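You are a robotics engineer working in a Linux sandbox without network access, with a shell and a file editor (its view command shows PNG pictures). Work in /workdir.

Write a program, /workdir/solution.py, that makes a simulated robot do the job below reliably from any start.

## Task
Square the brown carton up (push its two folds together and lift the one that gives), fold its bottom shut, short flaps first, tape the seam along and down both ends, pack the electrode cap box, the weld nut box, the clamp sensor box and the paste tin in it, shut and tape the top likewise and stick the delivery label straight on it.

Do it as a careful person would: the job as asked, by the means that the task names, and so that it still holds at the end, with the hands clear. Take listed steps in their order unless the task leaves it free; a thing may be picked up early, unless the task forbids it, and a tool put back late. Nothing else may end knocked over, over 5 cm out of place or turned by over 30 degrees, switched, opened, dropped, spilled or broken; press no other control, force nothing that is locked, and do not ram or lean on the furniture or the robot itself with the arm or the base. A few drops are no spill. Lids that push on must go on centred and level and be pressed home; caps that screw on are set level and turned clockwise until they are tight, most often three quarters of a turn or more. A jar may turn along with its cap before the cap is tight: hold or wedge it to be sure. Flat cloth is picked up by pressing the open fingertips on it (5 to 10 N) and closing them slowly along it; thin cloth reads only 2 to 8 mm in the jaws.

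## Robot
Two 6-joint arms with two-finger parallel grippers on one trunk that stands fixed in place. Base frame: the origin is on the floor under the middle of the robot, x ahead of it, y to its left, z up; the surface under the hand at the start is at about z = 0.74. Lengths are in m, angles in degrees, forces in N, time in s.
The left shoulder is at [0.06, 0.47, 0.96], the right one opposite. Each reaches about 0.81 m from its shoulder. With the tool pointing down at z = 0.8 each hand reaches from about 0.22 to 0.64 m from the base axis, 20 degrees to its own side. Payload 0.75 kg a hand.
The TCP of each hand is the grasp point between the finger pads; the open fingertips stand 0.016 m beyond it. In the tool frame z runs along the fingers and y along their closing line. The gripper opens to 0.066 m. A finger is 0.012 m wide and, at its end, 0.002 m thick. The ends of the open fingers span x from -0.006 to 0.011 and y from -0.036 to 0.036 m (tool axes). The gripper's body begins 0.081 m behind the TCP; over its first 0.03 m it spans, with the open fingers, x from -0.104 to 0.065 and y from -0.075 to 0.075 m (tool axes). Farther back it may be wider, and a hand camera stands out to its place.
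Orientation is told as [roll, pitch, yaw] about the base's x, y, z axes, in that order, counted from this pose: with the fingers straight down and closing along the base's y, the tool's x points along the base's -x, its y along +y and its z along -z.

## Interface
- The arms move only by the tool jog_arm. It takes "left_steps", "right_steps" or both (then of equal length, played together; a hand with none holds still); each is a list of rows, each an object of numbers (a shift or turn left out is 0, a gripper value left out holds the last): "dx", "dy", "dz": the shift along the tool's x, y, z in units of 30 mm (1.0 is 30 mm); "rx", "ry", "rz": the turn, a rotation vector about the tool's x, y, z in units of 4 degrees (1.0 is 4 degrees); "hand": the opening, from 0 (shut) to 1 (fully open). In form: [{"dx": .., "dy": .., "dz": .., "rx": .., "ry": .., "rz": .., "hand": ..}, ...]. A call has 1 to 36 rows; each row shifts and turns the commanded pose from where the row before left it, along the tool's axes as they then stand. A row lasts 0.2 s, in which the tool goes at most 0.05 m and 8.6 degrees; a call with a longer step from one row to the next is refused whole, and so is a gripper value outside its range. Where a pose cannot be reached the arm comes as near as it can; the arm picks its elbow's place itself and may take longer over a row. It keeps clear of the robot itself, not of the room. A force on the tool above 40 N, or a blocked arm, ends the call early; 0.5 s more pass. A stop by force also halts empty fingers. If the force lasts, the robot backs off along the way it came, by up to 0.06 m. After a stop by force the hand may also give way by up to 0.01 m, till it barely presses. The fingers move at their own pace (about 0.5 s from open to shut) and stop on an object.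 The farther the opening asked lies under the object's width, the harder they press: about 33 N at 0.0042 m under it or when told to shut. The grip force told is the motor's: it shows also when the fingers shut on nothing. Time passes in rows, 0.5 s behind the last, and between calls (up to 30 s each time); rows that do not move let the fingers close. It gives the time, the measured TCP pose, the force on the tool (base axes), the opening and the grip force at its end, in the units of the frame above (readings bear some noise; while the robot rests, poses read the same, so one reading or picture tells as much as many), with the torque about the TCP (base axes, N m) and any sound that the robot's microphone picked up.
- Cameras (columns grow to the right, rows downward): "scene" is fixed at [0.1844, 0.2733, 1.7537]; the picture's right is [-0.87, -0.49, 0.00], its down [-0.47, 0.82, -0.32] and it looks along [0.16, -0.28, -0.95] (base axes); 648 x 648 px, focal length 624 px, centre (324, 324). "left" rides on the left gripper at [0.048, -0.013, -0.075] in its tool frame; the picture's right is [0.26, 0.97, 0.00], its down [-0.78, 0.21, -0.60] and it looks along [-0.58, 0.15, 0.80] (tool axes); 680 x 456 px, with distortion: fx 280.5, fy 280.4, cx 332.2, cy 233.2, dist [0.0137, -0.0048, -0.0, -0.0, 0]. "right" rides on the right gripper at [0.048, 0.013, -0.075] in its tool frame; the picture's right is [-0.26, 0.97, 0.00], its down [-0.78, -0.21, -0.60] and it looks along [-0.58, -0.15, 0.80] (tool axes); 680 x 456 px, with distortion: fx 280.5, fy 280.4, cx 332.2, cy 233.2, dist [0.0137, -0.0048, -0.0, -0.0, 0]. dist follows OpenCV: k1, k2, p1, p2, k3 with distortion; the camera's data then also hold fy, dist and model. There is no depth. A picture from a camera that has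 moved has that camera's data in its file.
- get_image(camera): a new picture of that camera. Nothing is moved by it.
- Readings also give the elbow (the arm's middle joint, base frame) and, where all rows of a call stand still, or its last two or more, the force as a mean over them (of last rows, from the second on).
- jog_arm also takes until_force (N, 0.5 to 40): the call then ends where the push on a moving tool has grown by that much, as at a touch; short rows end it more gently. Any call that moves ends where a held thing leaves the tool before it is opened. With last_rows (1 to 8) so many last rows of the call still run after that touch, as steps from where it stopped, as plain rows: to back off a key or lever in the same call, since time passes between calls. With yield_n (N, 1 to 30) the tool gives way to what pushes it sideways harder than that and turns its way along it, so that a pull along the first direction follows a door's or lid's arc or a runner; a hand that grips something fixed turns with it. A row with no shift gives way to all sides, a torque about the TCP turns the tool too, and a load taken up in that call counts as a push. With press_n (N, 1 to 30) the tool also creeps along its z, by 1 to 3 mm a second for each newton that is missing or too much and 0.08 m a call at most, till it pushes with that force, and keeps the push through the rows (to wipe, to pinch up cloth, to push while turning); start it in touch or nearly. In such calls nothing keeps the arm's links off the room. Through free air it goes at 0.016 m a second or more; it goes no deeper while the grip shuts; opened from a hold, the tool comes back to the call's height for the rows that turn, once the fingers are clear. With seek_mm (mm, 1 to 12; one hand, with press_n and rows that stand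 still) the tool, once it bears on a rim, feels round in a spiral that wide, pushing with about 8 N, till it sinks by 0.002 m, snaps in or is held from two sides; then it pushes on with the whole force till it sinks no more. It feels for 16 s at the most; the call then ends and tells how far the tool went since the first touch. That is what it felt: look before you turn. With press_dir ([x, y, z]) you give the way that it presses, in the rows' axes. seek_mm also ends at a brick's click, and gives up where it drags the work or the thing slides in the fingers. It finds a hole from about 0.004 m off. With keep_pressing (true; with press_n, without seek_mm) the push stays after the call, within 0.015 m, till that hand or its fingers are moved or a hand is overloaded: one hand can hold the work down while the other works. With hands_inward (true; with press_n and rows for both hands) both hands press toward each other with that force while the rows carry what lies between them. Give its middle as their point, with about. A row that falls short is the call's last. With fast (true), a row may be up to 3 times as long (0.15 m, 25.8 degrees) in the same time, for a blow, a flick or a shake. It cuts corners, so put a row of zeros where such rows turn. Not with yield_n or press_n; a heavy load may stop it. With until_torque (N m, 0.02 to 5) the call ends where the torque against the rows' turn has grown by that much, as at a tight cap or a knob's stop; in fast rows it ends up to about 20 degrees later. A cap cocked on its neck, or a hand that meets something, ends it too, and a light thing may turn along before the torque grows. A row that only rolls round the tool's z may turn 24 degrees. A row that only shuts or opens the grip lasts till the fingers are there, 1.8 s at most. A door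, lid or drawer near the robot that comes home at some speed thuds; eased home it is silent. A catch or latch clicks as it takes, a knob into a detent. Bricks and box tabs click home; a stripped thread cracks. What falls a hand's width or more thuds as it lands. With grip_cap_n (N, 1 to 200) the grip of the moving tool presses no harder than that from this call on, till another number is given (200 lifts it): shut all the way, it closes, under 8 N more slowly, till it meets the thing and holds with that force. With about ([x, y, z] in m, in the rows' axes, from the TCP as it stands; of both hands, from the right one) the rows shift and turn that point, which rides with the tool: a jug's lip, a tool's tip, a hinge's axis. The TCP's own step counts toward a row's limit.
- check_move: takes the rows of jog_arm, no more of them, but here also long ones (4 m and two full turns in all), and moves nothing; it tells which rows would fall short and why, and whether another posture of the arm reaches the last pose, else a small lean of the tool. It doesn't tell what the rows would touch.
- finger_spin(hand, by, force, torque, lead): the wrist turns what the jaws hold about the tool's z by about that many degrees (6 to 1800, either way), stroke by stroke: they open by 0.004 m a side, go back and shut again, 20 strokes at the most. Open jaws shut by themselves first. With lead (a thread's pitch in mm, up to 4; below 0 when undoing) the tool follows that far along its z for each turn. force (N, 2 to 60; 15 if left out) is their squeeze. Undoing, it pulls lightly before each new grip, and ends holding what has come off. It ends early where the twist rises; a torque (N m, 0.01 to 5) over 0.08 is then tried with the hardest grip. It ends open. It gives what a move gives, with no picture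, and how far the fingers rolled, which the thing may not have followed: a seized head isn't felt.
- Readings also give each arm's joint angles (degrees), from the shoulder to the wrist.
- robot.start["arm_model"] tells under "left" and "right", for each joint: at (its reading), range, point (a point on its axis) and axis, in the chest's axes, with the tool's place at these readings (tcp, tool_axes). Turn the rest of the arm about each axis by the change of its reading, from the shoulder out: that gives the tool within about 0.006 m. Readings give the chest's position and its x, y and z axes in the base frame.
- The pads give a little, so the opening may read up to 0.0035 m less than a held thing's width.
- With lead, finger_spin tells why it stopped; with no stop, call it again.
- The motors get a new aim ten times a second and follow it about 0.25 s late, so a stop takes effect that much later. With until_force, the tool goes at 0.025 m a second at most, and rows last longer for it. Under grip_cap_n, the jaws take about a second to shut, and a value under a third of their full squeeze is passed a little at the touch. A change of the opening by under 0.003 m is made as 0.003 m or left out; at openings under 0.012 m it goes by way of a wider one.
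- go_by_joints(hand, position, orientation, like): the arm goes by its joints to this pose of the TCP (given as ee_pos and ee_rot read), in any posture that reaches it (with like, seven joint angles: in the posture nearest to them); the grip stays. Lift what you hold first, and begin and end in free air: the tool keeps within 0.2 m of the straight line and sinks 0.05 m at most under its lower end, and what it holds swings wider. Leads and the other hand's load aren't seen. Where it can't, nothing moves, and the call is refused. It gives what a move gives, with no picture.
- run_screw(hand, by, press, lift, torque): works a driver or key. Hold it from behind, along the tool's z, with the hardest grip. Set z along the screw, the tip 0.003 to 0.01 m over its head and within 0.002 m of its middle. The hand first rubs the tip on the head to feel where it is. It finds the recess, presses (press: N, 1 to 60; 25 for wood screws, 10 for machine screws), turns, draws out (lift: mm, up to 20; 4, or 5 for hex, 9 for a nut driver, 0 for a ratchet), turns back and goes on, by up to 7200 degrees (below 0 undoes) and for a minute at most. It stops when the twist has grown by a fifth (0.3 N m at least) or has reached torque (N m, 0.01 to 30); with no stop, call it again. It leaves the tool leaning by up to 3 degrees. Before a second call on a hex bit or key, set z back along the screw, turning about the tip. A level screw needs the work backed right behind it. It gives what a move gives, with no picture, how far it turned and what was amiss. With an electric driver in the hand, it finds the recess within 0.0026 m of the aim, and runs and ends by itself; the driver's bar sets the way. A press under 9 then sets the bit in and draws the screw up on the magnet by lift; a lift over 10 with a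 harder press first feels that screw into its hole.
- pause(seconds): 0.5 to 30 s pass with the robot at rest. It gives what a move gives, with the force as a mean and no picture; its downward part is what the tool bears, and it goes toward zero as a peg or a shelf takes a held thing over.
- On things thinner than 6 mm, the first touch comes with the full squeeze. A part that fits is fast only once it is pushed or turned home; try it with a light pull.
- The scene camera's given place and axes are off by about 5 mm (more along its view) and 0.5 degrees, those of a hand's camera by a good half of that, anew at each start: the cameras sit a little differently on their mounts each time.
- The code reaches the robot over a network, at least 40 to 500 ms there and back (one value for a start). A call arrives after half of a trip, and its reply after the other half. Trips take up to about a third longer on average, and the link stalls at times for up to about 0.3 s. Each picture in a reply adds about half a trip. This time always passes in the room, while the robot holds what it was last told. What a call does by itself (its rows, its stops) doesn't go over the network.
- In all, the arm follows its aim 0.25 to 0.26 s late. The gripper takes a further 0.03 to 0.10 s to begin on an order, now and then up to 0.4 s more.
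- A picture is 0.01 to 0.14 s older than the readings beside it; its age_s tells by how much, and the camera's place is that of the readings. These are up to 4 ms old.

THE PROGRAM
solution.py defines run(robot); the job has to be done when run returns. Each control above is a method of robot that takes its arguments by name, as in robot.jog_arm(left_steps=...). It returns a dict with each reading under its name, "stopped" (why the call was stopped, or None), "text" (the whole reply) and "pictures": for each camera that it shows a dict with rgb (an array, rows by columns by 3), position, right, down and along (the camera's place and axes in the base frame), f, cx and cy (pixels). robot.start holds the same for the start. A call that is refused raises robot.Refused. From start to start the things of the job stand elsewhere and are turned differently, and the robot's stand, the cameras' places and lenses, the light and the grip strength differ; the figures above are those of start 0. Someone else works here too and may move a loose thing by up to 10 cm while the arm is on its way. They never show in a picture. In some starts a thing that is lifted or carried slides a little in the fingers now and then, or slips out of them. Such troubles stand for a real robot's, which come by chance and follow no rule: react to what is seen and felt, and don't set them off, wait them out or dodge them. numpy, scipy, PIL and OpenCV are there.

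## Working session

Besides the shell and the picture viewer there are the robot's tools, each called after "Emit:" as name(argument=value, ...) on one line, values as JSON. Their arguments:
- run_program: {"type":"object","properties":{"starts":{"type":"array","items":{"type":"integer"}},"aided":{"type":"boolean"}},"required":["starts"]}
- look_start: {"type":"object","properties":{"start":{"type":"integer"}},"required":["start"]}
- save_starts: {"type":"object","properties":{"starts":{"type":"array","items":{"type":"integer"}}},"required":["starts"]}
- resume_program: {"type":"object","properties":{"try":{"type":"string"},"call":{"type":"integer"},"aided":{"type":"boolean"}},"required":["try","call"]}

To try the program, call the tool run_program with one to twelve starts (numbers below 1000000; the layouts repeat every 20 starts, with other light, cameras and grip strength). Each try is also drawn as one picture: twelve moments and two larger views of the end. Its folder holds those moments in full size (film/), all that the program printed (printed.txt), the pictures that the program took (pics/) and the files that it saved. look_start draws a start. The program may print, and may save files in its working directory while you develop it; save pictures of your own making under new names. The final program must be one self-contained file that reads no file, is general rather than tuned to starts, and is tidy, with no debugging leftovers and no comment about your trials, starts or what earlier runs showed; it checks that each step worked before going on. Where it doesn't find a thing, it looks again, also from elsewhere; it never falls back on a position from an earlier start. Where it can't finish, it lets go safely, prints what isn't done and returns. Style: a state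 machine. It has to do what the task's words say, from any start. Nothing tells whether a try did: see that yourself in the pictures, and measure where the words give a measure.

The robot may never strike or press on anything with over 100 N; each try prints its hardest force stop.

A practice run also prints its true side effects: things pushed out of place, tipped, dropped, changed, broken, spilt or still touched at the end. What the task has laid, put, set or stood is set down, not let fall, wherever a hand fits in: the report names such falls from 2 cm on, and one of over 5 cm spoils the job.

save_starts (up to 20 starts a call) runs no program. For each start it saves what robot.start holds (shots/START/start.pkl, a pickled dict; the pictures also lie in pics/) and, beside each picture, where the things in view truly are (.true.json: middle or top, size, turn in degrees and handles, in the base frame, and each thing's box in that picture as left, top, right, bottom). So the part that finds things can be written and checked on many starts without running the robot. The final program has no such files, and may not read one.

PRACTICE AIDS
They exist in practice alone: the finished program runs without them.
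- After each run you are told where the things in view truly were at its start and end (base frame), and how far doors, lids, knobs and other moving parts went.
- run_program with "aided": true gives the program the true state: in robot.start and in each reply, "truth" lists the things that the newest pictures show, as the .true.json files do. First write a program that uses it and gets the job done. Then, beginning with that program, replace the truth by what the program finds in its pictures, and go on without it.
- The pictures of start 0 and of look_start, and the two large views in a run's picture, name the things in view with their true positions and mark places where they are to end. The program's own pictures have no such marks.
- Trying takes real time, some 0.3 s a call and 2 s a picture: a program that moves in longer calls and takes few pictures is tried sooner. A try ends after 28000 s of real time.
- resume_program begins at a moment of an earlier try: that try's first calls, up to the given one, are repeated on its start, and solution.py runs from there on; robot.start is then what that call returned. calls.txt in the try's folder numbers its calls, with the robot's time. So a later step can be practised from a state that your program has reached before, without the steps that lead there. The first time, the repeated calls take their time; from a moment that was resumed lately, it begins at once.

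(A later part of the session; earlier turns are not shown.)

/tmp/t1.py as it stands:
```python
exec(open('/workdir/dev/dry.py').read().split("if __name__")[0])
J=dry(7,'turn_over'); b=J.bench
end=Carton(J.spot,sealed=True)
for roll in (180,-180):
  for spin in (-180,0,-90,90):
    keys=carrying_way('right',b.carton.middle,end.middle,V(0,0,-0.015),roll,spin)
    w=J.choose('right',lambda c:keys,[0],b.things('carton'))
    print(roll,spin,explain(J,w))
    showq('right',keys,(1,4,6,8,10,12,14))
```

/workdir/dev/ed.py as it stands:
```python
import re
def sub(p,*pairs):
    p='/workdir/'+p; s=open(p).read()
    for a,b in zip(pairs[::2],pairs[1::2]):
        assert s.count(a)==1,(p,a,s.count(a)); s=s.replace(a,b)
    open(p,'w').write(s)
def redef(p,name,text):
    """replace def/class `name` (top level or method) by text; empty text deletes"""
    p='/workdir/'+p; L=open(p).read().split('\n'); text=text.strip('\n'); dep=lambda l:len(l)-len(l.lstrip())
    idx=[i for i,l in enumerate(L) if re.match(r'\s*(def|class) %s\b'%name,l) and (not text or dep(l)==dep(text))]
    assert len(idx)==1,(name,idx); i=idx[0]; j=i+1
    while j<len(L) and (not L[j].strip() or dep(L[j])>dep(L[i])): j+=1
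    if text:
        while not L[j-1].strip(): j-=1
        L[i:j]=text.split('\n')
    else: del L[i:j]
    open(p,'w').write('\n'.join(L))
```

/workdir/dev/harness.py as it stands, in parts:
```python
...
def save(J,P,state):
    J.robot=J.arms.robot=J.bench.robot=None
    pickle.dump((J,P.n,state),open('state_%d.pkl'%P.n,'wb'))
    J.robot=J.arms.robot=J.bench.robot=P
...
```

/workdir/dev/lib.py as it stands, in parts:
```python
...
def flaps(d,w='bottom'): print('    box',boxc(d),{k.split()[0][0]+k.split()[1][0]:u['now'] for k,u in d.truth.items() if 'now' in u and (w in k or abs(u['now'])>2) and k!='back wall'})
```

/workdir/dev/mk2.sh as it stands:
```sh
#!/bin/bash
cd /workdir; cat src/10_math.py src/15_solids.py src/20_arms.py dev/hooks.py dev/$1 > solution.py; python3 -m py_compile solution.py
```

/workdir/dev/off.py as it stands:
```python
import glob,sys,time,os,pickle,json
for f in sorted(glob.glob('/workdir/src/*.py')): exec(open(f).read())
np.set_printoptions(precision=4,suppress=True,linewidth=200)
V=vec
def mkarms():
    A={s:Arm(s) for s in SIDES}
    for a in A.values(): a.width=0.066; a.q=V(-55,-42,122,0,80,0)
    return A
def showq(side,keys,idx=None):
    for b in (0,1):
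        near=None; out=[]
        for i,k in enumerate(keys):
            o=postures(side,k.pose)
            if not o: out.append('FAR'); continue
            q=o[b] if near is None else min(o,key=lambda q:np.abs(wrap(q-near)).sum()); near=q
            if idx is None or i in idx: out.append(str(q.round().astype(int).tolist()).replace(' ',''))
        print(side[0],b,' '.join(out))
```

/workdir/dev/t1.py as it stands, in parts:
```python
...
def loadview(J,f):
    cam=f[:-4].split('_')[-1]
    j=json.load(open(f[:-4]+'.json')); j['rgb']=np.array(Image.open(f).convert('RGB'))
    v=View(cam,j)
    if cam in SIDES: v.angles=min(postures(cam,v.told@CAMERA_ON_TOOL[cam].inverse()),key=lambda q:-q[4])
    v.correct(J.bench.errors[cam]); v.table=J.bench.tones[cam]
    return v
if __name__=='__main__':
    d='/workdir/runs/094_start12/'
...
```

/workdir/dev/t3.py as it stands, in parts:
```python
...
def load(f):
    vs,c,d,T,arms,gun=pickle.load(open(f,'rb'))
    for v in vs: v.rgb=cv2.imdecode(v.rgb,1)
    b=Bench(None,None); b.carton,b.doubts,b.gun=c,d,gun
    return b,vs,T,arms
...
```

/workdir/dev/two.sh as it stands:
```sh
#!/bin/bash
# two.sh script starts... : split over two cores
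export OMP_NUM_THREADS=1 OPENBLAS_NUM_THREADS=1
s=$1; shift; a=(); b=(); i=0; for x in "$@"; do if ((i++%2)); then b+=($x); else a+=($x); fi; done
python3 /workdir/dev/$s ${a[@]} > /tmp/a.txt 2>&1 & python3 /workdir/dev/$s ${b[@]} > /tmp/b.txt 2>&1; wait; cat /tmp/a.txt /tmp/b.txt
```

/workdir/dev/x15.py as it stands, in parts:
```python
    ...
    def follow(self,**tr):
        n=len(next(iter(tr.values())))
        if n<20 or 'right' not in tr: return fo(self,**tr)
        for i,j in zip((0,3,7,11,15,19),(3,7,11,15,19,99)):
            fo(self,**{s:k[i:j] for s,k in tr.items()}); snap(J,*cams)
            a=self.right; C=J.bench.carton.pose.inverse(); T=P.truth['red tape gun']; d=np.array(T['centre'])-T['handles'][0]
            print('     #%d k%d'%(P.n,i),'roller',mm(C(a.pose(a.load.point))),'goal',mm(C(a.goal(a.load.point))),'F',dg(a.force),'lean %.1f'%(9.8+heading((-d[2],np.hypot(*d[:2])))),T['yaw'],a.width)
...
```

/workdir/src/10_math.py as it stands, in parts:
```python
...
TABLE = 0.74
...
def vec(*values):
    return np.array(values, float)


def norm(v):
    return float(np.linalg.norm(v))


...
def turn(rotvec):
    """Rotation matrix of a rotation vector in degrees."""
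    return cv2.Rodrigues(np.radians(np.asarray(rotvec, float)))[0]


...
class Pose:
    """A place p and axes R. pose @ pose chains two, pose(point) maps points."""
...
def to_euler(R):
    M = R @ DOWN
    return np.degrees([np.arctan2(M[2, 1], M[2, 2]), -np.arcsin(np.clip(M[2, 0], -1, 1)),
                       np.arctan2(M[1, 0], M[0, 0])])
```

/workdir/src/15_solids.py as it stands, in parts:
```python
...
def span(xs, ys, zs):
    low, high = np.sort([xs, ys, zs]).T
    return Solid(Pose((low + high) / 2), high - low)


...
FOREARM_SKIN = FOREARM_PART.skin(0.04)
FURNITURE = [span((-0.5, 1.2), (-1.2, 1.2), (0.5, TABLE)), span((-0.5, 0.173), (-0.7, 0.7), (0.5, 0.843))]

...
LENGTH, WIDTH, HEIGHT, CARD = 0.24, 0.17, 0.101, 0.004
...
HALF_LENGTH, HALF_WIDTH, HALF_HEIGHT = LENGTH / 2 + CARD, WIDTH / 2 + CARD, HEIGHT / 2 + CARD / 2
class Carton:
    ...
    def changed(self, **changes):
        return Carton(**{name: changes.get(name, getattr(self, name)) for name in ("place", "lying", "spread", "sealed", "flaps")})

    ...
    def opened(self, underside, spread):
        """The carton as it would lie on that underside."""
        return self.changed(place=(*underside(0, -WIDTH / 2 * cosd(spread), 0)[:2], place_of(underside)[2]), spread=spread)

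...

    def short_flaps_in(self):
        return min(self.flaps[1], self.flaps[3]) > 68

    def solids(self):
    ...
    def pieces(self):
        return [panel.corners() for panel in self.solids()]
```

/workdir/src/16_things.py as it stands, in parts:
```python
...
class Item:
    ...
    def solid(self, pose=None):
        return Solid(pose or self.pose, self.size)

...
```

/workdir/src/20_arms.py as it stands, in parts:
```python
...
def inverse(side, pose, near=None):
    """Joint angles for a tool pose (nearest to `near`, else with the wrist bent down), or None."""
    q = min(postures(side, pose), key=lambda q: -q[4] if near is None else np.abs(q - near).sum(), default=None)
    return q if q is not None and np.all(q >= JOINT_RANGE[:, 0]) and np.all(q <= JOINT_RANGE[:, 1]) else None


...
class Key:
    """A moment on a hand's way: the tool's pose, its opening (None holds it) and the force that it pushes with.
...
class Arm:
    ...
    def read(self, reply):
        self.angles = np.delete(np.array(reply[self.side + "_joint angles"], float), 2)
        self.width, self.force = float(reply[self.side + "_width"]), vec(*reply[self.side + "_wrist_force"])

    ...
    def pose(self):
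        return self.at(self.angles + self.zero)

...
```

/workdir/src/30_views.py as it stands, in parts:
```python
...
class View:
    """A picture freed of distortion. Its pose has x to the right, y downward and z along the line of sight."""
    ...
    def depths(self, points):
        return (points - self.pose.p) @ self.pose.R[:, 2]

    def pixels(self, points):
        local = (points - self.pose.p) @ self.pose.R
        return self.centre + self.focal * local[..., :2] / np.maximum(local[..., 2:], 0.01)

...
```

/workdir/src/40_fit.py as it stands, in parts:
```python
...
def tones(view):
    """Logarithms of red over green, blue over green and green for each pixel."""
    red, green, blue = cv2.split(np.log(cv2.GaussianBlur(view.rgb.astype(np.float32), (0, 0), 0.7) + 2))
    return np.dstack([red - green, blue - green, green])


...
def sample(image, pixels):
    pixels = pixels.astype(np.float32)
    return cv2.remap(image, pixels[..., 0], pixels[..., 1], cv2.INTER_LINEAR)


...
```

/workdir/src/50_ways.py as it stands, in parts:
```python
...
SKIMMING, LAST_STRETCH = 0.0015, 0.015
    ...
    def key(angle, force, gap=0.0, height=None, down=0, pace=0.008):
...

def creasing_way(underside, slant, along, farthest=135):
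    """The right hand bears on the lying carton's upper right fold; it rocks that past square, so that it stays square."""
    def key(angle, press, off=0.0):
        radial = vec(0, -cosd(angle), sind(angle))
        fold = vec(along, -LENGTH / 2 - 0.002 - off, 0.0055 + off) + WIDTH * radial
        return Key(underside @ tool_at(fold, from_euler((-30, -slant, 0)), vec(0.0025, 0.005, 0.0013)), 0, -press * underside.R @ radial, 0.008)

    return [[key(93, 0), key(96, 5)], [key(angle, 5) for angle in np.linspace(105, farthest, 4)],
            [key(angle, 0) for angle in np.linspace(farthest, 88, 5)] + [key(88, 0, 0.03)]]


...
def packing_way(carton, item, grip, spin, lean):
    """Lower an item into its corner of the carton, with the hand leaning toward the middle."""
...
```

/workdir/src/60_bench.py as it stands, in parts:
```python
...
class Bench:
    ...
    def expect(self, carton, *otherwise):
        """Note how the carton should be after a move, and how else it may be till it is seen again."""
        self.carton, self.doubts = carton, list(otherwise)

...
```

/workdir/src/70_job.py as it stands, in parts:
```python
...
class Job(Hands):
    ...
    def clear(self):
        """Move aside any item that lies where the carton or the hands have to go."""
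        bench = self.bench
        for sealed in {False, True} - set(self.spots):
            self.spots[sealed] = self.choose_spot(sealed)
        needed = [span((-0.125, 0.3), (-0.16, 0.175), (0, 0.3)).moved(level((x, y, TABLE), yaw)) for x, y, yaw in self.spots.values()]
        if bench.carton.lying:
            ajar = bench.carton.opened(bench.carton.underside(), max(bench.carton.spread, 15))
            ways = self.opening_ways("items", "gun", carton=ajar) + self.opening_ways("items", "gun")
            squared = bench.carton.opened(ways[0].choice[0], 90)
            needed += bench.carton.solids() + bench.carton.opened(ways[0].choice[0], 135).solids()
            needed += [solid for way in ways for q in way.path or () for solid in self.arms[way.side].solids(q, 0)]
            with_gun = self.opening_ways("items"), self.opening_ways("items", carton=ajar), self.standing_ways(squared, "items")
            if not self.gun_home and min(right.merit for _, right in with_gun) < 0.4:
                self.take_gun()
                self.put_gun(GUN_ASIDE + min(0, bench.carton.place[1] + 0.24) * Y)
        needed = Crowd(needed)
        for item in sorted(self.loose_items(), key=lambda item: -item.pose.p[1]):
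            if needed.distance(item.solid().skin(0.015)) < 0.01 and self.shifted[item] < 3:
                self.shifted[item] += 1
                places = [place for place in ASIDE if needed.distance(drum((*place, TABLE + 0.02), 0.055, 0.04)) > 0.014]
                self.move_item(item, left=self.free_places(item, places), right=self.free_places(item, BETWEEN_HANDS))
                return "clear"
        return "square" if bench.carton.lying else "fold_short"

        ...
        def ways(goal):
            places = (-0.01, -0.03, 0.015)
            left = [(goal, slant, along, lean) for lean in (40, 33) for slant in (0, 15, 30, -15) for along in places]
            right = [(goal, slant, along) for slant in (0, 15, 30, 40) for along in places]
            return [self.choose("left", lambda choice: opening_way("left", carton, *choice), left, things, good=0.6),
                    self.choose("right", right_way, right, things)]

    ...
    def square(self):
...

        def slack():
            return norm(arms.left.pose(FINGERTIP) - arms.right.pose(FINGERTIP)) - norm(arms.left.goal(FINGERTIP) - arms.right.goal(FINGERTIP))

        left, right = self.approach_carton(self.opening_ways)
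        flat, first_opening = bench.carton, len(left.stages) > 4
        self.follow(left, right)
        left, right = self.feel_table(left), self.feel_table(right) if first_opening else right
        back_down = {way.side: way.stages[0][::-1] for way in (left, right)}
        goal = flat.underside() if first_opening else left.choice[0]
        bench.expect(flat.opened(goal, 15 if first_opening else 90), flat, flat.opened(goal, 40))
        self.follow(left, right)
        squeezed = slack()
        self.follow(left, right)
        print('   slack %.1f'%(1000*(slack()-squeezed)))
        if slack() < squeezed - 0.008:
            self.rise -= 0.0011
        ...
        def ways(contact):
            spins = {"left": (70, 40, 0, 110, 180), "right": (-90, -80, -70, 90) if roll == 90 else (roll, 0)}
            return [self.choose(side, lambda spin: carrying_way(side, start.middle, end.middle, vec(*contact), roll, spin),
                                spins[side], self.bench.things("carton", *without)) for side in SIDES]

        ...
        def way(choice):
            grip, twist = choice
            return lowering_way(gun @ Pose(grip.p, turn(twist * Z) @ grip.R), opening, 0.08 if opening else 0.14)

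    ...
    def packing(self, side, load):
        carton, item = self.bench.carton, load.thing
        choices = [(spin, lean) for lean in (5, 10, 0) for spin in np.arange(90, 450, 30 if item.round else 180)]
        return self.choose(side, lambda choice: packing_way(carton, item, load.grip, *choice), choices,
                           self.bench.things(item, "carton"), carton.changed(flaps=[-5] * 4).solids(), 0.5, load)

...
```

View /workdir/v/a.png

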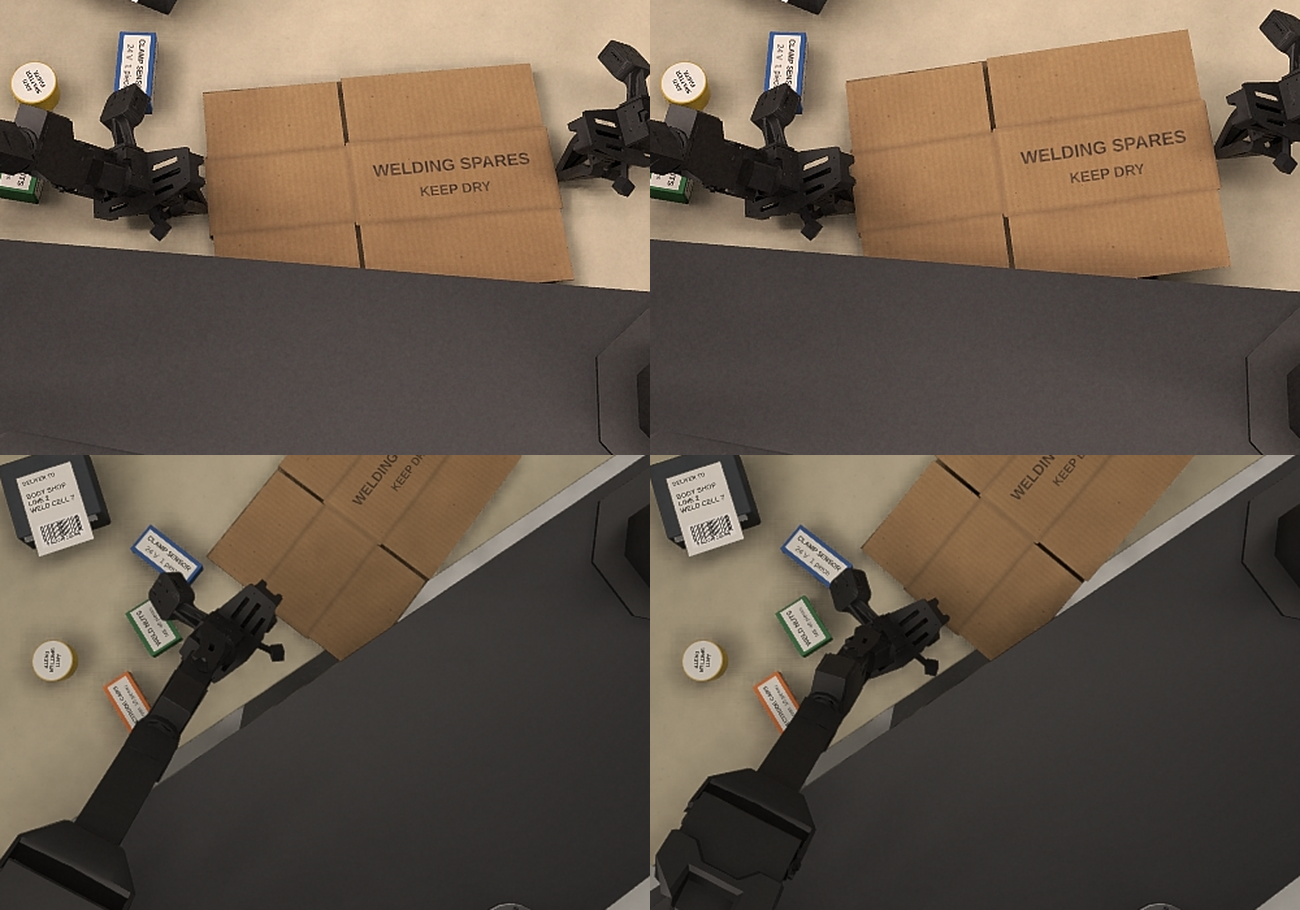

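```bash
cd /workdir; python - <<'EOF'
exec(open('/workdir/dev/ed.py').read())
sub('src/15_solids.py','''FURNITURE = [span((-0.5, 1.2), (-1.2, 1.2), (0.5, TABLE)), span((-0.5, 0.173), (-0.7, 0.7), (0.5, 0.843))]''',
'''BEAM_FRONT = 0.173
FURNITURE = [span((-0.5, 1.2), (-1.2, 1.2), (0.5, TABLE)), span((-0.5, BEAM_FRONT), (-0.7, 0.7), (0.5, 0.843))]''',
'''    def short_flaps_in(self):''','''    def way_out(self):
        """The shift that takes it out from under the robot's beam, if it lies there."""
        depth = BEAM_FRONT - np.vstack(self.pieces())[:, 0].min()
        return (depth + 0.015) * (depth > 0) * X

    def short_flaps_in(self):''')
sub('src/50_ways.py','''def creasing_way(''','''def sliding_keys(squeeze, shift):
    """Take the flat carton between the fingertips as for a squeeze, slide it along the table and leave it."""
    moved = [Key(key.pose + shift, 0, key.push, 0.005) for key in squeeze[3::-1]]
    return squeeze[:4] + moved + [Key(moved[-1].pose + 0.06 * Z)]


def creasing_way(''')
sub('src/70_job.py','''            needed += bench.carton.solids() + bench.carton.opened(ways[0].choice[0], 135).solids()
            needed += [solid for way in ways for q in way.path or () for solid in self.arms[way.side].solids(q, 0)]
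''','''            swept = bench.carton.solids() + [solid for way in ways for q in way.path or () for solid in self.arms[way.side].solids(q, 0)]
            needed += swept + [solid.moved(Pose(bench.carton.way_out())) for solid in swept if bench.carton.way_out().any()]
            needed += bench.carton.opened(ways[0].choice[0], 135).solids()
''','''        back_down = {way.side''','''        if first_opening and flat.way_out().any():
            bench.expect(flat.changed(place=flat.place + flat.way_out()), flat)
            arms.follow(**{way.side: sliding_keys(way.stages[0], flat.way_out()) for way in (left, right)})
            return "clear"
        back_down = {way.side''',
'''            needed += swept + [solid.moved(Pose(bench.carton.way_out())) for solid in swept if bench.carton.way_out().any()]
''','''            slide = Pose(bench.carton.way_out())
            needed += swept + [solid.moved(slide) for solid in swept if slide.p.any()]
''')
EOF
sed -n '/== turn_over/,$p' runs/112_start19/log.txt | grep -v "^[a-z_]*: " | cut -c1-170 | head -90
```

```text
#381 t812 cpu32 pic132 == turn_over
   #381 enter l 0.6 0 r 0.4 -180
   #386 t819 carton ok (378,-199,14.6) sp88 [95,89,88,89] | (380,-197,14.3) z876 sp88.1 b[90,90,90,90] t[-1,0,2,0]
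    #390 f (395,-196,17.2) z792 sp88.0 b[90,90,90,90] [5,-12,-9] [-10,2,5]
#390 t839 cpu33 pic136 == pack
   #395 t848 carton ok (393,-197,17.2) sp92 [5,0,1,2] | (395,-196,17.2) z792 sp88.0 b[90,90,90,90]
   #395 enter l 0.9 P[0,0,7][0,0,0]
   #398 t852 item ok clamp (404,81,0.1) | [408,81,757] 180.0
   #401 enter l 1.0 P[260,45,757][180,0,180]
   #412 enter r 1.0 P[0,0,7][0,0,0]
   #415 t886 item ok clamp (261,46,0.0) | [263,47,757] 180.0
   #418 enter r 0.4 (270,5)
   STOP #420 t906 stopped in row 26 (right hand): the force on the tool passed its limit at 45 N (the readings are from after the stop); the commanded pose is now the mea
   FAILED #420 stopped in row 26 (right hand): the force on the tool passed its limit at 45 N (the readings are from after the stop); the commanded pose is now the measur
#420 t906 cpu34 pic143 == recover
   #425 enter r 1.0 P[260,45,757][180,0,180]
#435 t934 cpu35 pic143 == pack
   #441 t945 carton ok (393,-196,17.2) sp92 [4,0,1,2] | (395,-196,17.2) z792 sp88.0 b[90,90,90,90] t[-1,0,2,0]
   #442 enter r 1.0 P[0,0,7][0,0,0]
   #445 t954 item ok clamp (259,47,0.2) | [262,48,757] -180.0
   FAILED #447 the right hand has missed the clamp sensor box ['pack', 'take']
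#447 t959 cpu36 pic148 == recover
#450 t964 cpu36 pic148 == pack
   #455 t973 carton ok (393,-196,17.1) sp92 [4,0,1,2] | (395,-196,17.2) z792 sp88.0 b[90,90,90,90] t[-1,0,2,0]
   #456 enter r 1.0 P[0,0,7][0,0,0]
   #459 t983 item ok clamp (284,-34,0.7) | [287,-33,757] -180.0
   #459 enter r -0.1 P[0,0,7][0,0,0]
   FAILED #459 the right hand cannot get at its work ['pack', 'take', 'approach_item', 'approach', 'enter', 'enter']
#459 t983 cpu37 pic153 == recover
#459 t983 cpu37 pic153 == pack
   #464 t993 carton ok (393,-196,17.1) sp92 [4,0,1,2] | (395,-196,17.2) z792 sp88.0 b[90,90,90,90] t[-1,0,2,0]
   #464 enter l 0.5 P[0,0,7][-15,0,0]
   #467 t997 item ok clamp (283,-32,0.8) | [287,-33,757] -180.0
   #470 enter l 1.0 P[260,45,757][180,0,180]
   #479 enter r 1.0 P[0,0,7][0,0,0]
   #482 t1028 item ok clamp (263,41,0.6) | [265,42,757] -180.0
   #485 enter r 0.4 (270,5)
   STOP #487 t1048 stopped in row 25 (right hand): the force on the tool passed its limit at 47 N (the readings are from after the stop); the commanded pose is now the me
   FAILED #487 stopped in row 25 (right hand): the force on the tool passed its limit at 47 N (the readings are from after the stop); the commanded pose is now the measur
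#487 t1048 cpu39 pic160 == recover
   #492 enter r 1.0 P[260,45,757][180,0,180]
#501 t1075 cpu40 pic160 == pack
   #507 t1087 carton ok (393,-197,17.1) sp92 [5,0,1,2] | (395,-196,17.2) z792 sp88.0 b[90,90,90,90] t[-1,0,4,0]
   #508 enter r 1.0 P[0,0,7][0,0,0]
   #511 t1097 item ok clamp (260,45,0.4) | [263,46,757] -180.0
   #514 enter r 0.4 (270,5)
   STOP #516 t1116 stopped in row 25 (right hand): the force on the tool passed its limit at 46 N (the readings are from after the stop); the commanded pose is now the me
   FAILED #516 stopped in row 25 (right hand): the force on the tool passed its limit at 46 N (the readings are from after the stop); the commanded pose is now the measur
#516 t1116 cpu41 pic165 == recover
   #521 enter r 1.0 P[260,45,757][180,0,180]
#532 t1144 cpu41 pic165 == pack
   #538 t1156 carton ok (393,-197,17.1) sp92 [7,0,1,2] | (395,-196,17.2) z792 sp88.0 b[90,90,90,90] t[-1,0,5,0]
   #539 enter r 1.0 P[0,0,7][0,0,0]
   #542 t1166 item ok clamp (260,45,0.2) | [262,46,757] -180.0
   #545 enter r 0.4 (270,5)
   STOP #547 t1186 stopped in row 25 (right hand): the force on the tool passed its limit at 46 N (the readings are from after the stop); the commanded pose is now the me
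   FAILED #547 stopped in row 25 (right hand): the force on the tool passed its limit at 46 N (the readings are from after the stop); the commanded pose is now the measur
#547 t1186 cpu43 pic170 == give_up
#547 t1186 cpu43 pic170 == recover
   #552 enter r 1.0 P[260,45,757][180,0,180]
#563 t1214 cpu43 pic170 == tidy
   #566 t1222 gun ok (339,-659,-1.8) [[0.339, -0.66, 0.769]]
   #569 t1224 gun ok (339,-659,-1.7) [[0.339, -0.66, 0.769]]
   #569 enter r 1.0 (P[50,0,5][0,0,180],0)
   #572 t1227 gun ok (341,-660,-0.6) [[0.339, -0.66, 0.769]]
   #575 enter r 0.4 (P[50,0,5][0,0,180],0)
   #582 t1249 gun ok (280,-567,-1.5) [[0.279, -0.567, 0.769]]
#582 t1249 cpu44 pic178 == free_hands
#582 t1249 cpu44 pic178 == withdraw
not done: pack the electrode cap box, pack the weld nut box, pack the clamp sensor box, pack the paste tin, shut and tape the top, stick the label on straight
end #583 t1256 cpu44
```

```bash
cd /workdir; grep -n "STOP #420" runs/112_start19/log.txt | cut -c1-500; cat > /tmp/a.py <<'EOF'
exec(open('/workdir/dev/t1.py').read().split("if __name__")[0])
np.set_printoptions(precision=3,suppress=True,linewidth=200)
J,n,st=pickle.load(open('/workdir/runs/112_start19/state_420.pkl','rb'))
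a=J.arms.right; print(a.q.round(), a.pose.p, to_euler(a.pose.R).round(), a.force)
c=J.bench.carton; print('in carton',c.pose.inverse()(a.pose.p), c.flaps)
w=J.packing('right',a.load); print(w.merit,w.choice); print(np.array(w.path).round())
for k in w.stages[0]: print(k.pose.p, c.pose.inverse()(k.pose.p))
print(J.arms.left.q.round())
EOF
python /tmp/a.py; grep -n "" runs/112_start19/calls.txt | sed -n 416,424p | cut -c1-200
```

```text
169:   STOP #420 t906 stopped in row 26 (right hand): the force on the tool passed its limit at 45 N (the readings are from after the stop); the commanded pose is now the measured one F [0,0,0] [-4,-2,4]
[ 40.  33.  88.  14.  73. 109.] [ 0.353 -0.159  0.837] [-17.   7. -75.] [-3.7 -2.3  4.5]
in carton [-0.027  0.048  0.045] [4.729 0.309 1.188 1.885]
0.40573675126464476 (np.int64(270), 5)
[[ 38.  25.  70.  12. 101. 112.]
 [ 39.  26.  75.  12.  95. 112.]
 [ 39.  27.  79.  12.  90. 111.]
 [ 40.  28.  82.  12.  85. 111.]
 [ 41.  30.  85.  12.  81. 111.]
 [ 41.  32.  86.  13.  77. 110.]
 [ 42.  34.  87.  13.  74. 110.]
 [ 42.  38.  88.  13.  70. 109.]
 [ 42.  39.  89.  13.  68. 109.]]
[ 0.369 -0.178  0.992] [-0.017  0.025  0.199]
[ 0.351 -0.164  0.872] [-0.031  0.044  0.079]
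[ 0.345 -0.161  0.827] [-0.035  0.049  0.034]
[ 0.343 -0.159  0.797] [-0.037  0.051  0.004]
[ 0.343 -0.159  0.782] [-0.037  0.051 -0.011]
[-55. -42. 122.  -0.  80.  -1.]
416:416 890.0 s jog_arm
417:417 891.5 s jog_arm
418:418 893.7 s jog_arm
419:419 900.6 s jog_arm
420:420 906.3 s jog_arm
421:421 907.1 s jog_arm
422:422 909.2 s pause
423:423 910.9 s jog_arm
424:424 912.5 s jog_arm
```

```bash
cd /workdir; python - <<'EOF'
exec(open('/workdir/dev/ed.py').read())
redef('src/50_ways.py','packing_way','''def packing_way(carton, item, grip, spin, lean):
    """Lower an item into its corner of the carton. The hand leans toward the middle, and keeps there till it is between the flaps."""
    across, along = item.slot
    R = turn(-across * 19 * Y) @ turn(along * lean * X) @ turn(spin * Z)
    rest = vec(across * 0.039, along * 0.052, 2 * CARD - HALF_HEIGHT + (np.abs(R[2]) @ item.size) / 2)
    stops = (((0.5, 0.5), 0.21, 0.015), ((0.6, 0.85), 0.09, 0.012), ((0.6, 0.95), 0.035, 0.008), ((1, 1), LAST_STRETCH, 0.004), ((1, 1), 0, 0.004))
    return [[Key(carton.pose @ Pose(rest * (*outward, 1) + rise * Z, R) @ grip, None, pace=pace) for outward, rise, pace in stops]]
''')
EOF
sed -n '1,/== square/p' runs/112_start16/log.txt | cut -c1-190; grep -n "" runs/112_start16/calls.txt | sed -n 70,84p | cut -c1-60 | tr '\n' ' '
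```

```text
#0 t0 cpu0 pic0 == survey
   #34 t87 flat_carton ok (438,-195,0.3) sp2 [0,0,0,0] | (435,-200,0.0) z747 sp2.0
   #34 t87 gun ok (394,-550,12.0) [[0.385, -0.549, 0.769]]
   #34 t87 label ok (602,131,1.0) | [600,125,815] -90.0
   #34 t87 item ok elect (376,267,39.8) | [378,264,754] -141.0
   #34 t87 item ok weld  (354,164,4.6) | [355,160,759] 4.0
   #34 t87 item ok clamp (479,46,0.4) | [478,42,757] 0.0
   #34 t87 item ok paste (506,224,0.0) | [506,219,758] -153.0
#34 t87 cpu17 pic15 == clear
   #37 t111 gun ok (394,-541,10.0) [[0.385, -0.549, 0.769]]
   #37 enter r 0.6 (P[50,0,5][0,0,180],0)
   #40 t114 gun ok (392,-546,10.2) [[0.385, -0.549, 0.769]]
   #43 enter r 1.0 (P[50,0,5][0,0,180],0)
   #47 enter l 0.9 P[0,0,9][0,0,0]
   #50 t140 item ok weld  (354,162,4.4) | [355,160,759] 4.0
   #53 enter l 1.0 P[280,160,759][180,0,180]
#63 t161 cpu20 pic21 == clear
   #63 enter l 0.5 P[0,0,7][15,0,180]
   #66 t168 item ok clamp (477,44,0.1) | [478,42,757] 0.0
   #69 enter l 1.0 P[240,280,757][180,0,90]
   NOTE #79 t201 heard: thud
#79 t201 cpu20 pic23 == clear
#79 t201 cpu21 pic23 == square
70:70 183.3 s jog_arm 71:71 191.1 s jog_arm 72:72 191.9 s jog_arm 73:73 194.5 s jog_arm 74:74 195.4 s jog_arm 75:75 196.2 s jog_arm 76:76 197.0 s jog_arm 77:77 197.9 s jog_arm 78:78 198.9 s jog_arm 79:79 201.1 s jog_arm 80:80 205.9 s jog_arm 81:81 212.3 s jog_arm 82:82 212.4 s get_image 83:83 212.6 s get_image 84:84 212.8 s get_image 
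```

```bash
cd /workdir; ls runs/112_start16/pics | grep png | sed -n 18,30p | tr '\n' ' '; python - <<'EOF'
exec(open('/workdir/dev/t1.py').read().split("if __name__")[0])
import glob
rows=[]
for s in range(20):
    f=(glob.glob('/workdir/shots/%d/pics/*scene.png'%s)+glob.glob('/workdir/shots/%d/*scene.png'%s))[0]
    j=json.load(open(f[:-4]+'.json')); j['rgb']=np.array(Image.open(f).convert('RGB'))
    v=View('scene',j)
    xs=np.arange(0.42,0.10,-0.003); ys=np.arange(0.6,-0.85,-0.003)
    g=np.stack([*np.meshgrid(xs,ys,indexing='ij'),np.full((len(xs),len(ys)),TABLE)],-1)
    im=sample(v.rgb,v.pixels(g)).copy()
    for x,c in ((0.24,(255,0,0)),(0.2,(0,255,0))):
        im[np.argmin(abs(xs-x)),::3]=c
    im[:,np.argmin(abs(ys))][::3]=(0,0,255)
    cv2.putText(im,str(s),(2,20),0,0.7,(255,0,255),2)
    rows.append(im)
M=np.hstack([np.vstack(rows[:10]),np.vstack(rows[10:])])
Image.fromarray(M).save('/workdir/v/a.png')
EOF
```

```text
046_scene.png 049_scene.png 050_right.png 052_scene.png 053_right.png 065_scene.png 066_left.png 084_scene.png 085_left.png 104_scene.png 105_left.png 106_right.png 108_scene.png 
```

View /workdir/v/a.png

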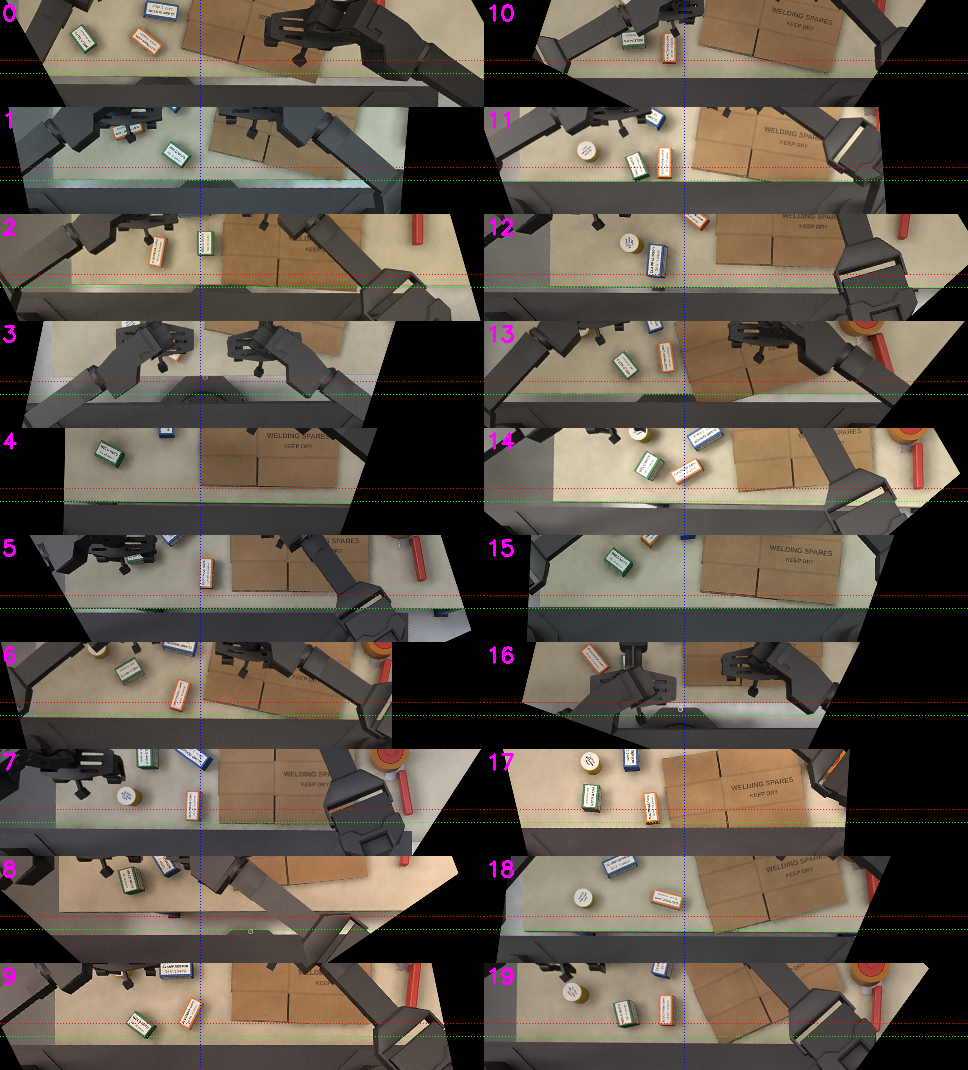

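```bash
cd /workdir; cat dev/dr.sh; ls runs | grep -E "^(102|112)" | tr '\n' ' '; cat > dev/t15.py <<'EOF'
exec(open('/workdir/dev/t1.py').read().split("if __name__")[0])
import glob,os
def survey_views(d):
    st=sorted(glob.glob(d+'/state_*.pkl'),key=lambda f:int(f.split('_')[-1][:-4]))[1]
    J,n,s=pickle.load(open(st,'rb'))
    fs=[f for f in sorted(glob.glob(d+'/pics/*.png')) if 0<int(os.path.basename(f)[:3])<=n+16 and os.path.basename(f)[3]=='_'][:15]
    return J,[loadview(J,f) for f in fs][::-1]
def dirs():
    out={}
    for r in ('099','102','112'):
        for d in glob.glob('/workdir/runs/%s_start*'%r): out[int(d.split('start')[1])]=d
    return out
if __name__=='__main__':
  rows=[]
  for s,d in sorted(dirs().items()):
    J,vs=survey_views(d)
    xs=np.arange(0.62,0.12,-0.005); ys=np.arange(0.7,-1.05,-0.005)
    g=np.stack([*np.meshgrid(xs,ys,indexing='ij'),np.full((len(xs),len(ys)),TABLE)],-1)
    n=0
    for v in vs:
        t=sample(tones(v),np.where(v.depths(g)[...,None]>0.05,v.pixels(g),-9))-v.table
        n=n+((np.linalg.norm(t[...,:2],axis=-1)<0.05)&(t[...,2]>-0.6))
    im=np.clip(n*60,0,255).astype(np.uint8); im=np.dstack([im]*3)
    cv2.putText(im,str(s),(2,20),0,0.7,(255,0,255),2)
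    rows.append(im)
  while len(rows)%3: rows.append(rows[0]*0)
  k=len(rows)//3
  Image.fromarray(np.hstack([np.vstack(rows[i*k:i*k+k]) for i in range(3)])).save('/workdir/v/a.png')
EOF
python dev/t15.py
```

```text
LIM=${LIM:-0.4} /workdir/dev/two.sh dry.py "$@" | grep -v -E 'slack|slant' | sed -E 's/ (pack|clear): >[a-z]+( >[a-z]+)*//g; s/ r0.4table@8.9//g; s/ rows[0-9]+//; s/, /,/g' | cut -c1-170
102_start0 102_start10 102_start11 102_start12 102_start13 102_start14 102_start15 102_start2 102_start4 102_start6 102_start8 102_start9 112_start0 112_start11 112_start12 112_start13 112_start14 112_start16 112_start17 112_start18 112_start19 112_start2 112_start6 112_start9 
```

View /workdir/v/a.png

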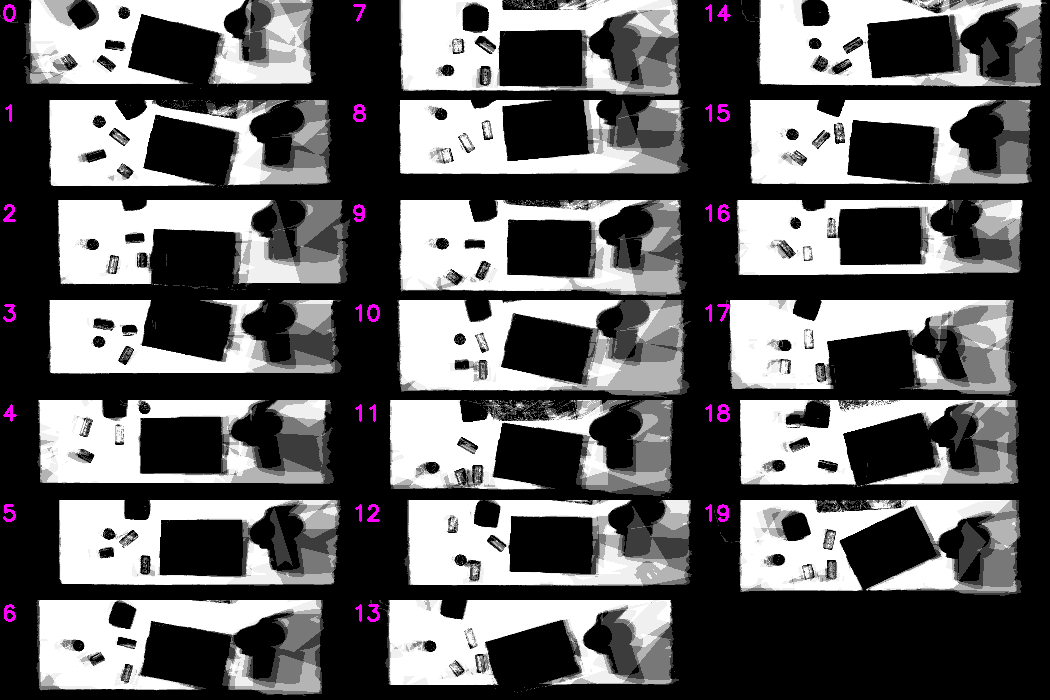

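```bash
cd /workdir; cat dev/dry.py | head -90; sed -n 1,34p src/15_solids.py
```

```text
exec(open('/workdir/dev/off.py').read())
import traceback
class FR:
    class Refused(Exception): pass
    start={}; jog_arm=go_by_joints=None
def fake(s):
    def note(self,r):
        for n in SIDES:
            a=self[n]
            if not hasattr(a,'q'): a.q=PARK.copy(); a.width=0.066; a.force=0*Z; a.angles=a.q; a.reading=forward(n,a.q); continue
            a.angles=a.q; a.reading=forward(n,a.q)
            if a.opening is not None:
                a.width=a.opening
                if a.opening==0:
                    p=a.goal.p; b=J.bench
                    for it in b.items:
                        if it.pose and norm(it.pose.p-p)<0.03: a.width=it.size[1]
                    if b.gun and norm(b.gun(GUN_GRIP.p)-p)<0.02 : a.width=0.02
                    elif J.state=='fold_long': a.width=0.004
                    elif J.state.endswith('label'): a.width=0.0005
                    if a.load.thing: a.width=a.load.width
    Arms.note=note
    def jog(self,**k): J.rows+=max(len(v) for v in k.values() if isinstance(v,list)); self.note(None); self.sounds['rip']+=1
    def anchor(self,side,q): a=self[side]; a.sent=forward(side,a.command_for(q)); a.adrift=False; self.note(None); J.log[-1]+='!'*int(LIM>1); return True
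    Arms.jog=jog; Arms.anchor=anchor; Arms.wait=lambda *a:0
    global J
    J=Job(FR()); J.rows=0; b=J.bench; J.log=[]
    place,gun,label,items,fx=pickle.load(open('/workdir/dev/lay%d.pkl'%s,'rb'))
    b.carton=Carton(place,lying=True,spread=FLAT); b.gun=Pose(*gun); b.label=Pose(*label); b.feeder=[FEEDER.moved(b.label)]
    for it,p in zip(b.items,items): it.pose=Pose(*p)
    b.fixtures=[Solid(Pose(p,R),z) for p,R,z in fx]
    b.pictures=lambda *a:[]
    for n in dir(b):
        if n.startswith('find_'): setattr(b,n,lambda *a:True)
    def fc(v): b.expect(b.carton); return True
    b.untaped=lambda v:[]; b.find_carton=fc; b.find_grip=b.find_label_grip=b.find_stuck_label=lambda v,g:g
    J.feel_table=lambda w:w
    en=J.enter
    def enter(*ways):
        J.log[-1]+=' '+'/'.join(explain(J,w) for w in ways if w.merit<LIM) if min(w.merit for w in ways)<LIM else ''
        en(*ways)
    J.enter=enter
    pk=J.park
    def park(side):
        if sys._getframe(1).f_code.co_name in('aim','move','with_room'): J.log[-1]+=' PARK'+side[0]+sys._getframe(1).f_code.co_name[0]
        pk(side)
    J.park=park
    mi=J.move_item
    def move_item(it,**a): J.log[-1]+=' >'+it.name[:2]; mi(it,**a)
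    J.move_item=move_item
    tg=J.take_gun
    def take_gun():
        if J.state=='clear': J.log[-1]+=' >gun'
        tg()
    J.take_gun=take_gun
    return J
def explain(J,w):
    if w.path is None: return w.side[0]+'X'
    a=J.arms[w.side]; P=np.array(w.path); cf=[comfort(q) for q in P]; i=int(np.argmin(cf)); o='%s%.1f'%(w.side[0],w.merit)
    if cf[i]<w.merit+0.11: return o+'q%s@%d/%d'%(str(P[i].round().astype(int).tolist()).replace(' ',''),i,len(P))
    b=J.bench; wd=a.width; ws=[]
    for k in filled_in(sum(w.stages,[])): wd=wd if k.opening is None else k.opening; ws.append(wd)
    G={'table':FURNITURE[:1],'plat':FURNITURE[1:],'leaf':b.fixtures,'feed':b.feeder,'gun':[p.moved(b.gun) for p in GUN_PARTS] if b.gun else [],'carton':b.carton.solids(),**{it.name[:2]:[it.solid()] for it in b.items if it.pose}}
    r=[]
    for n,g in G.items():
        for soft in (0,1):
            d=[a.clearance(q,Crowd(g),None if soft else x)/(0.015 if soft else 0.02) for q,x in zip(P,ws)] if g else [9]
            r.append((abs(min(d)-w.merit),n,int(np.argmin(d))))
    return o+'%s@%d/%d'%(*min(r)[1:],len(P))
LIM=float(os.environ.get('LIM',0.5))
def dry(s,until=None):
    J=fake(s); J.state='clear'; until=until or os.environ.get('UNTIL'); t0=time.time()
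    try:
        while J.state and J.state!=until and len(J.log)<60:
            J.log.append(J.state+':'); t=time.time(); J.state=getattr(J,J.state)()
            if time.time()-t>8: J.log[-1]+=' [%.0fs]'%(time.time()-t)
    except Failed as e: J.log[-1]+=' FAILED %s @%s'%(e,[f.lineno and f.name for f in traceback.extract_tb(e.__traceback__)][1:])
    print(s,*[str((v*(1000,1000,1)).round().astype(int).tolist()) for v in J.spots.values()],'%ds rows%d'%(time.time()-t0,J.rows),' '.join(l for l in J.log if not l.endswith(':')),flush=True)
    return J
if __name__=='__main__':
    for s in map(int,sys.argv[1:]): dry(s)


# ---------------------------------------------------------------- solids

class Solid:
    """A block with its middle and axes at `pose`."""

    def __init__(self, pose, size):
        self.pose = pose
        self.size = np.array(size, float)

    def moved(self, pose):
        return Solid(pose @ self.pose, self.size)

    def corners(self):
        return self.pose(np.array([(x, y, z) for x in (-0.5, 0.5) for y in (-0.5, 0.5) for z in (-0.5, 0.5)]) * self.size)

    def skin(self, spacing):
        """Points spread over its faces."""
        ticks = [np.linspace(-0.5, 0.5, int(np.ceil(length / spacing)) + 1) for length in self.size]
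        grid = np.stack(np.meshgrid(*ticks), -1).reshape(-1, 3)
        return self.pose(grid[np.abs(grid).max(1) > 0.499] * self.size)


def span(xs, ys, zs):
    low, high = np.sort([xs, ys, zs]).T
    return Solid(Pose((low + high) / 2), high - low)


def drum(middle, radius, height):
    """Points round both ends of an upright cylinder."""
    return np.array([(radius * cosd(a), radius * sind(a), z * height) for a in range(0, 360, 15) for z in (-0.5, 0.5)]) + middle
```

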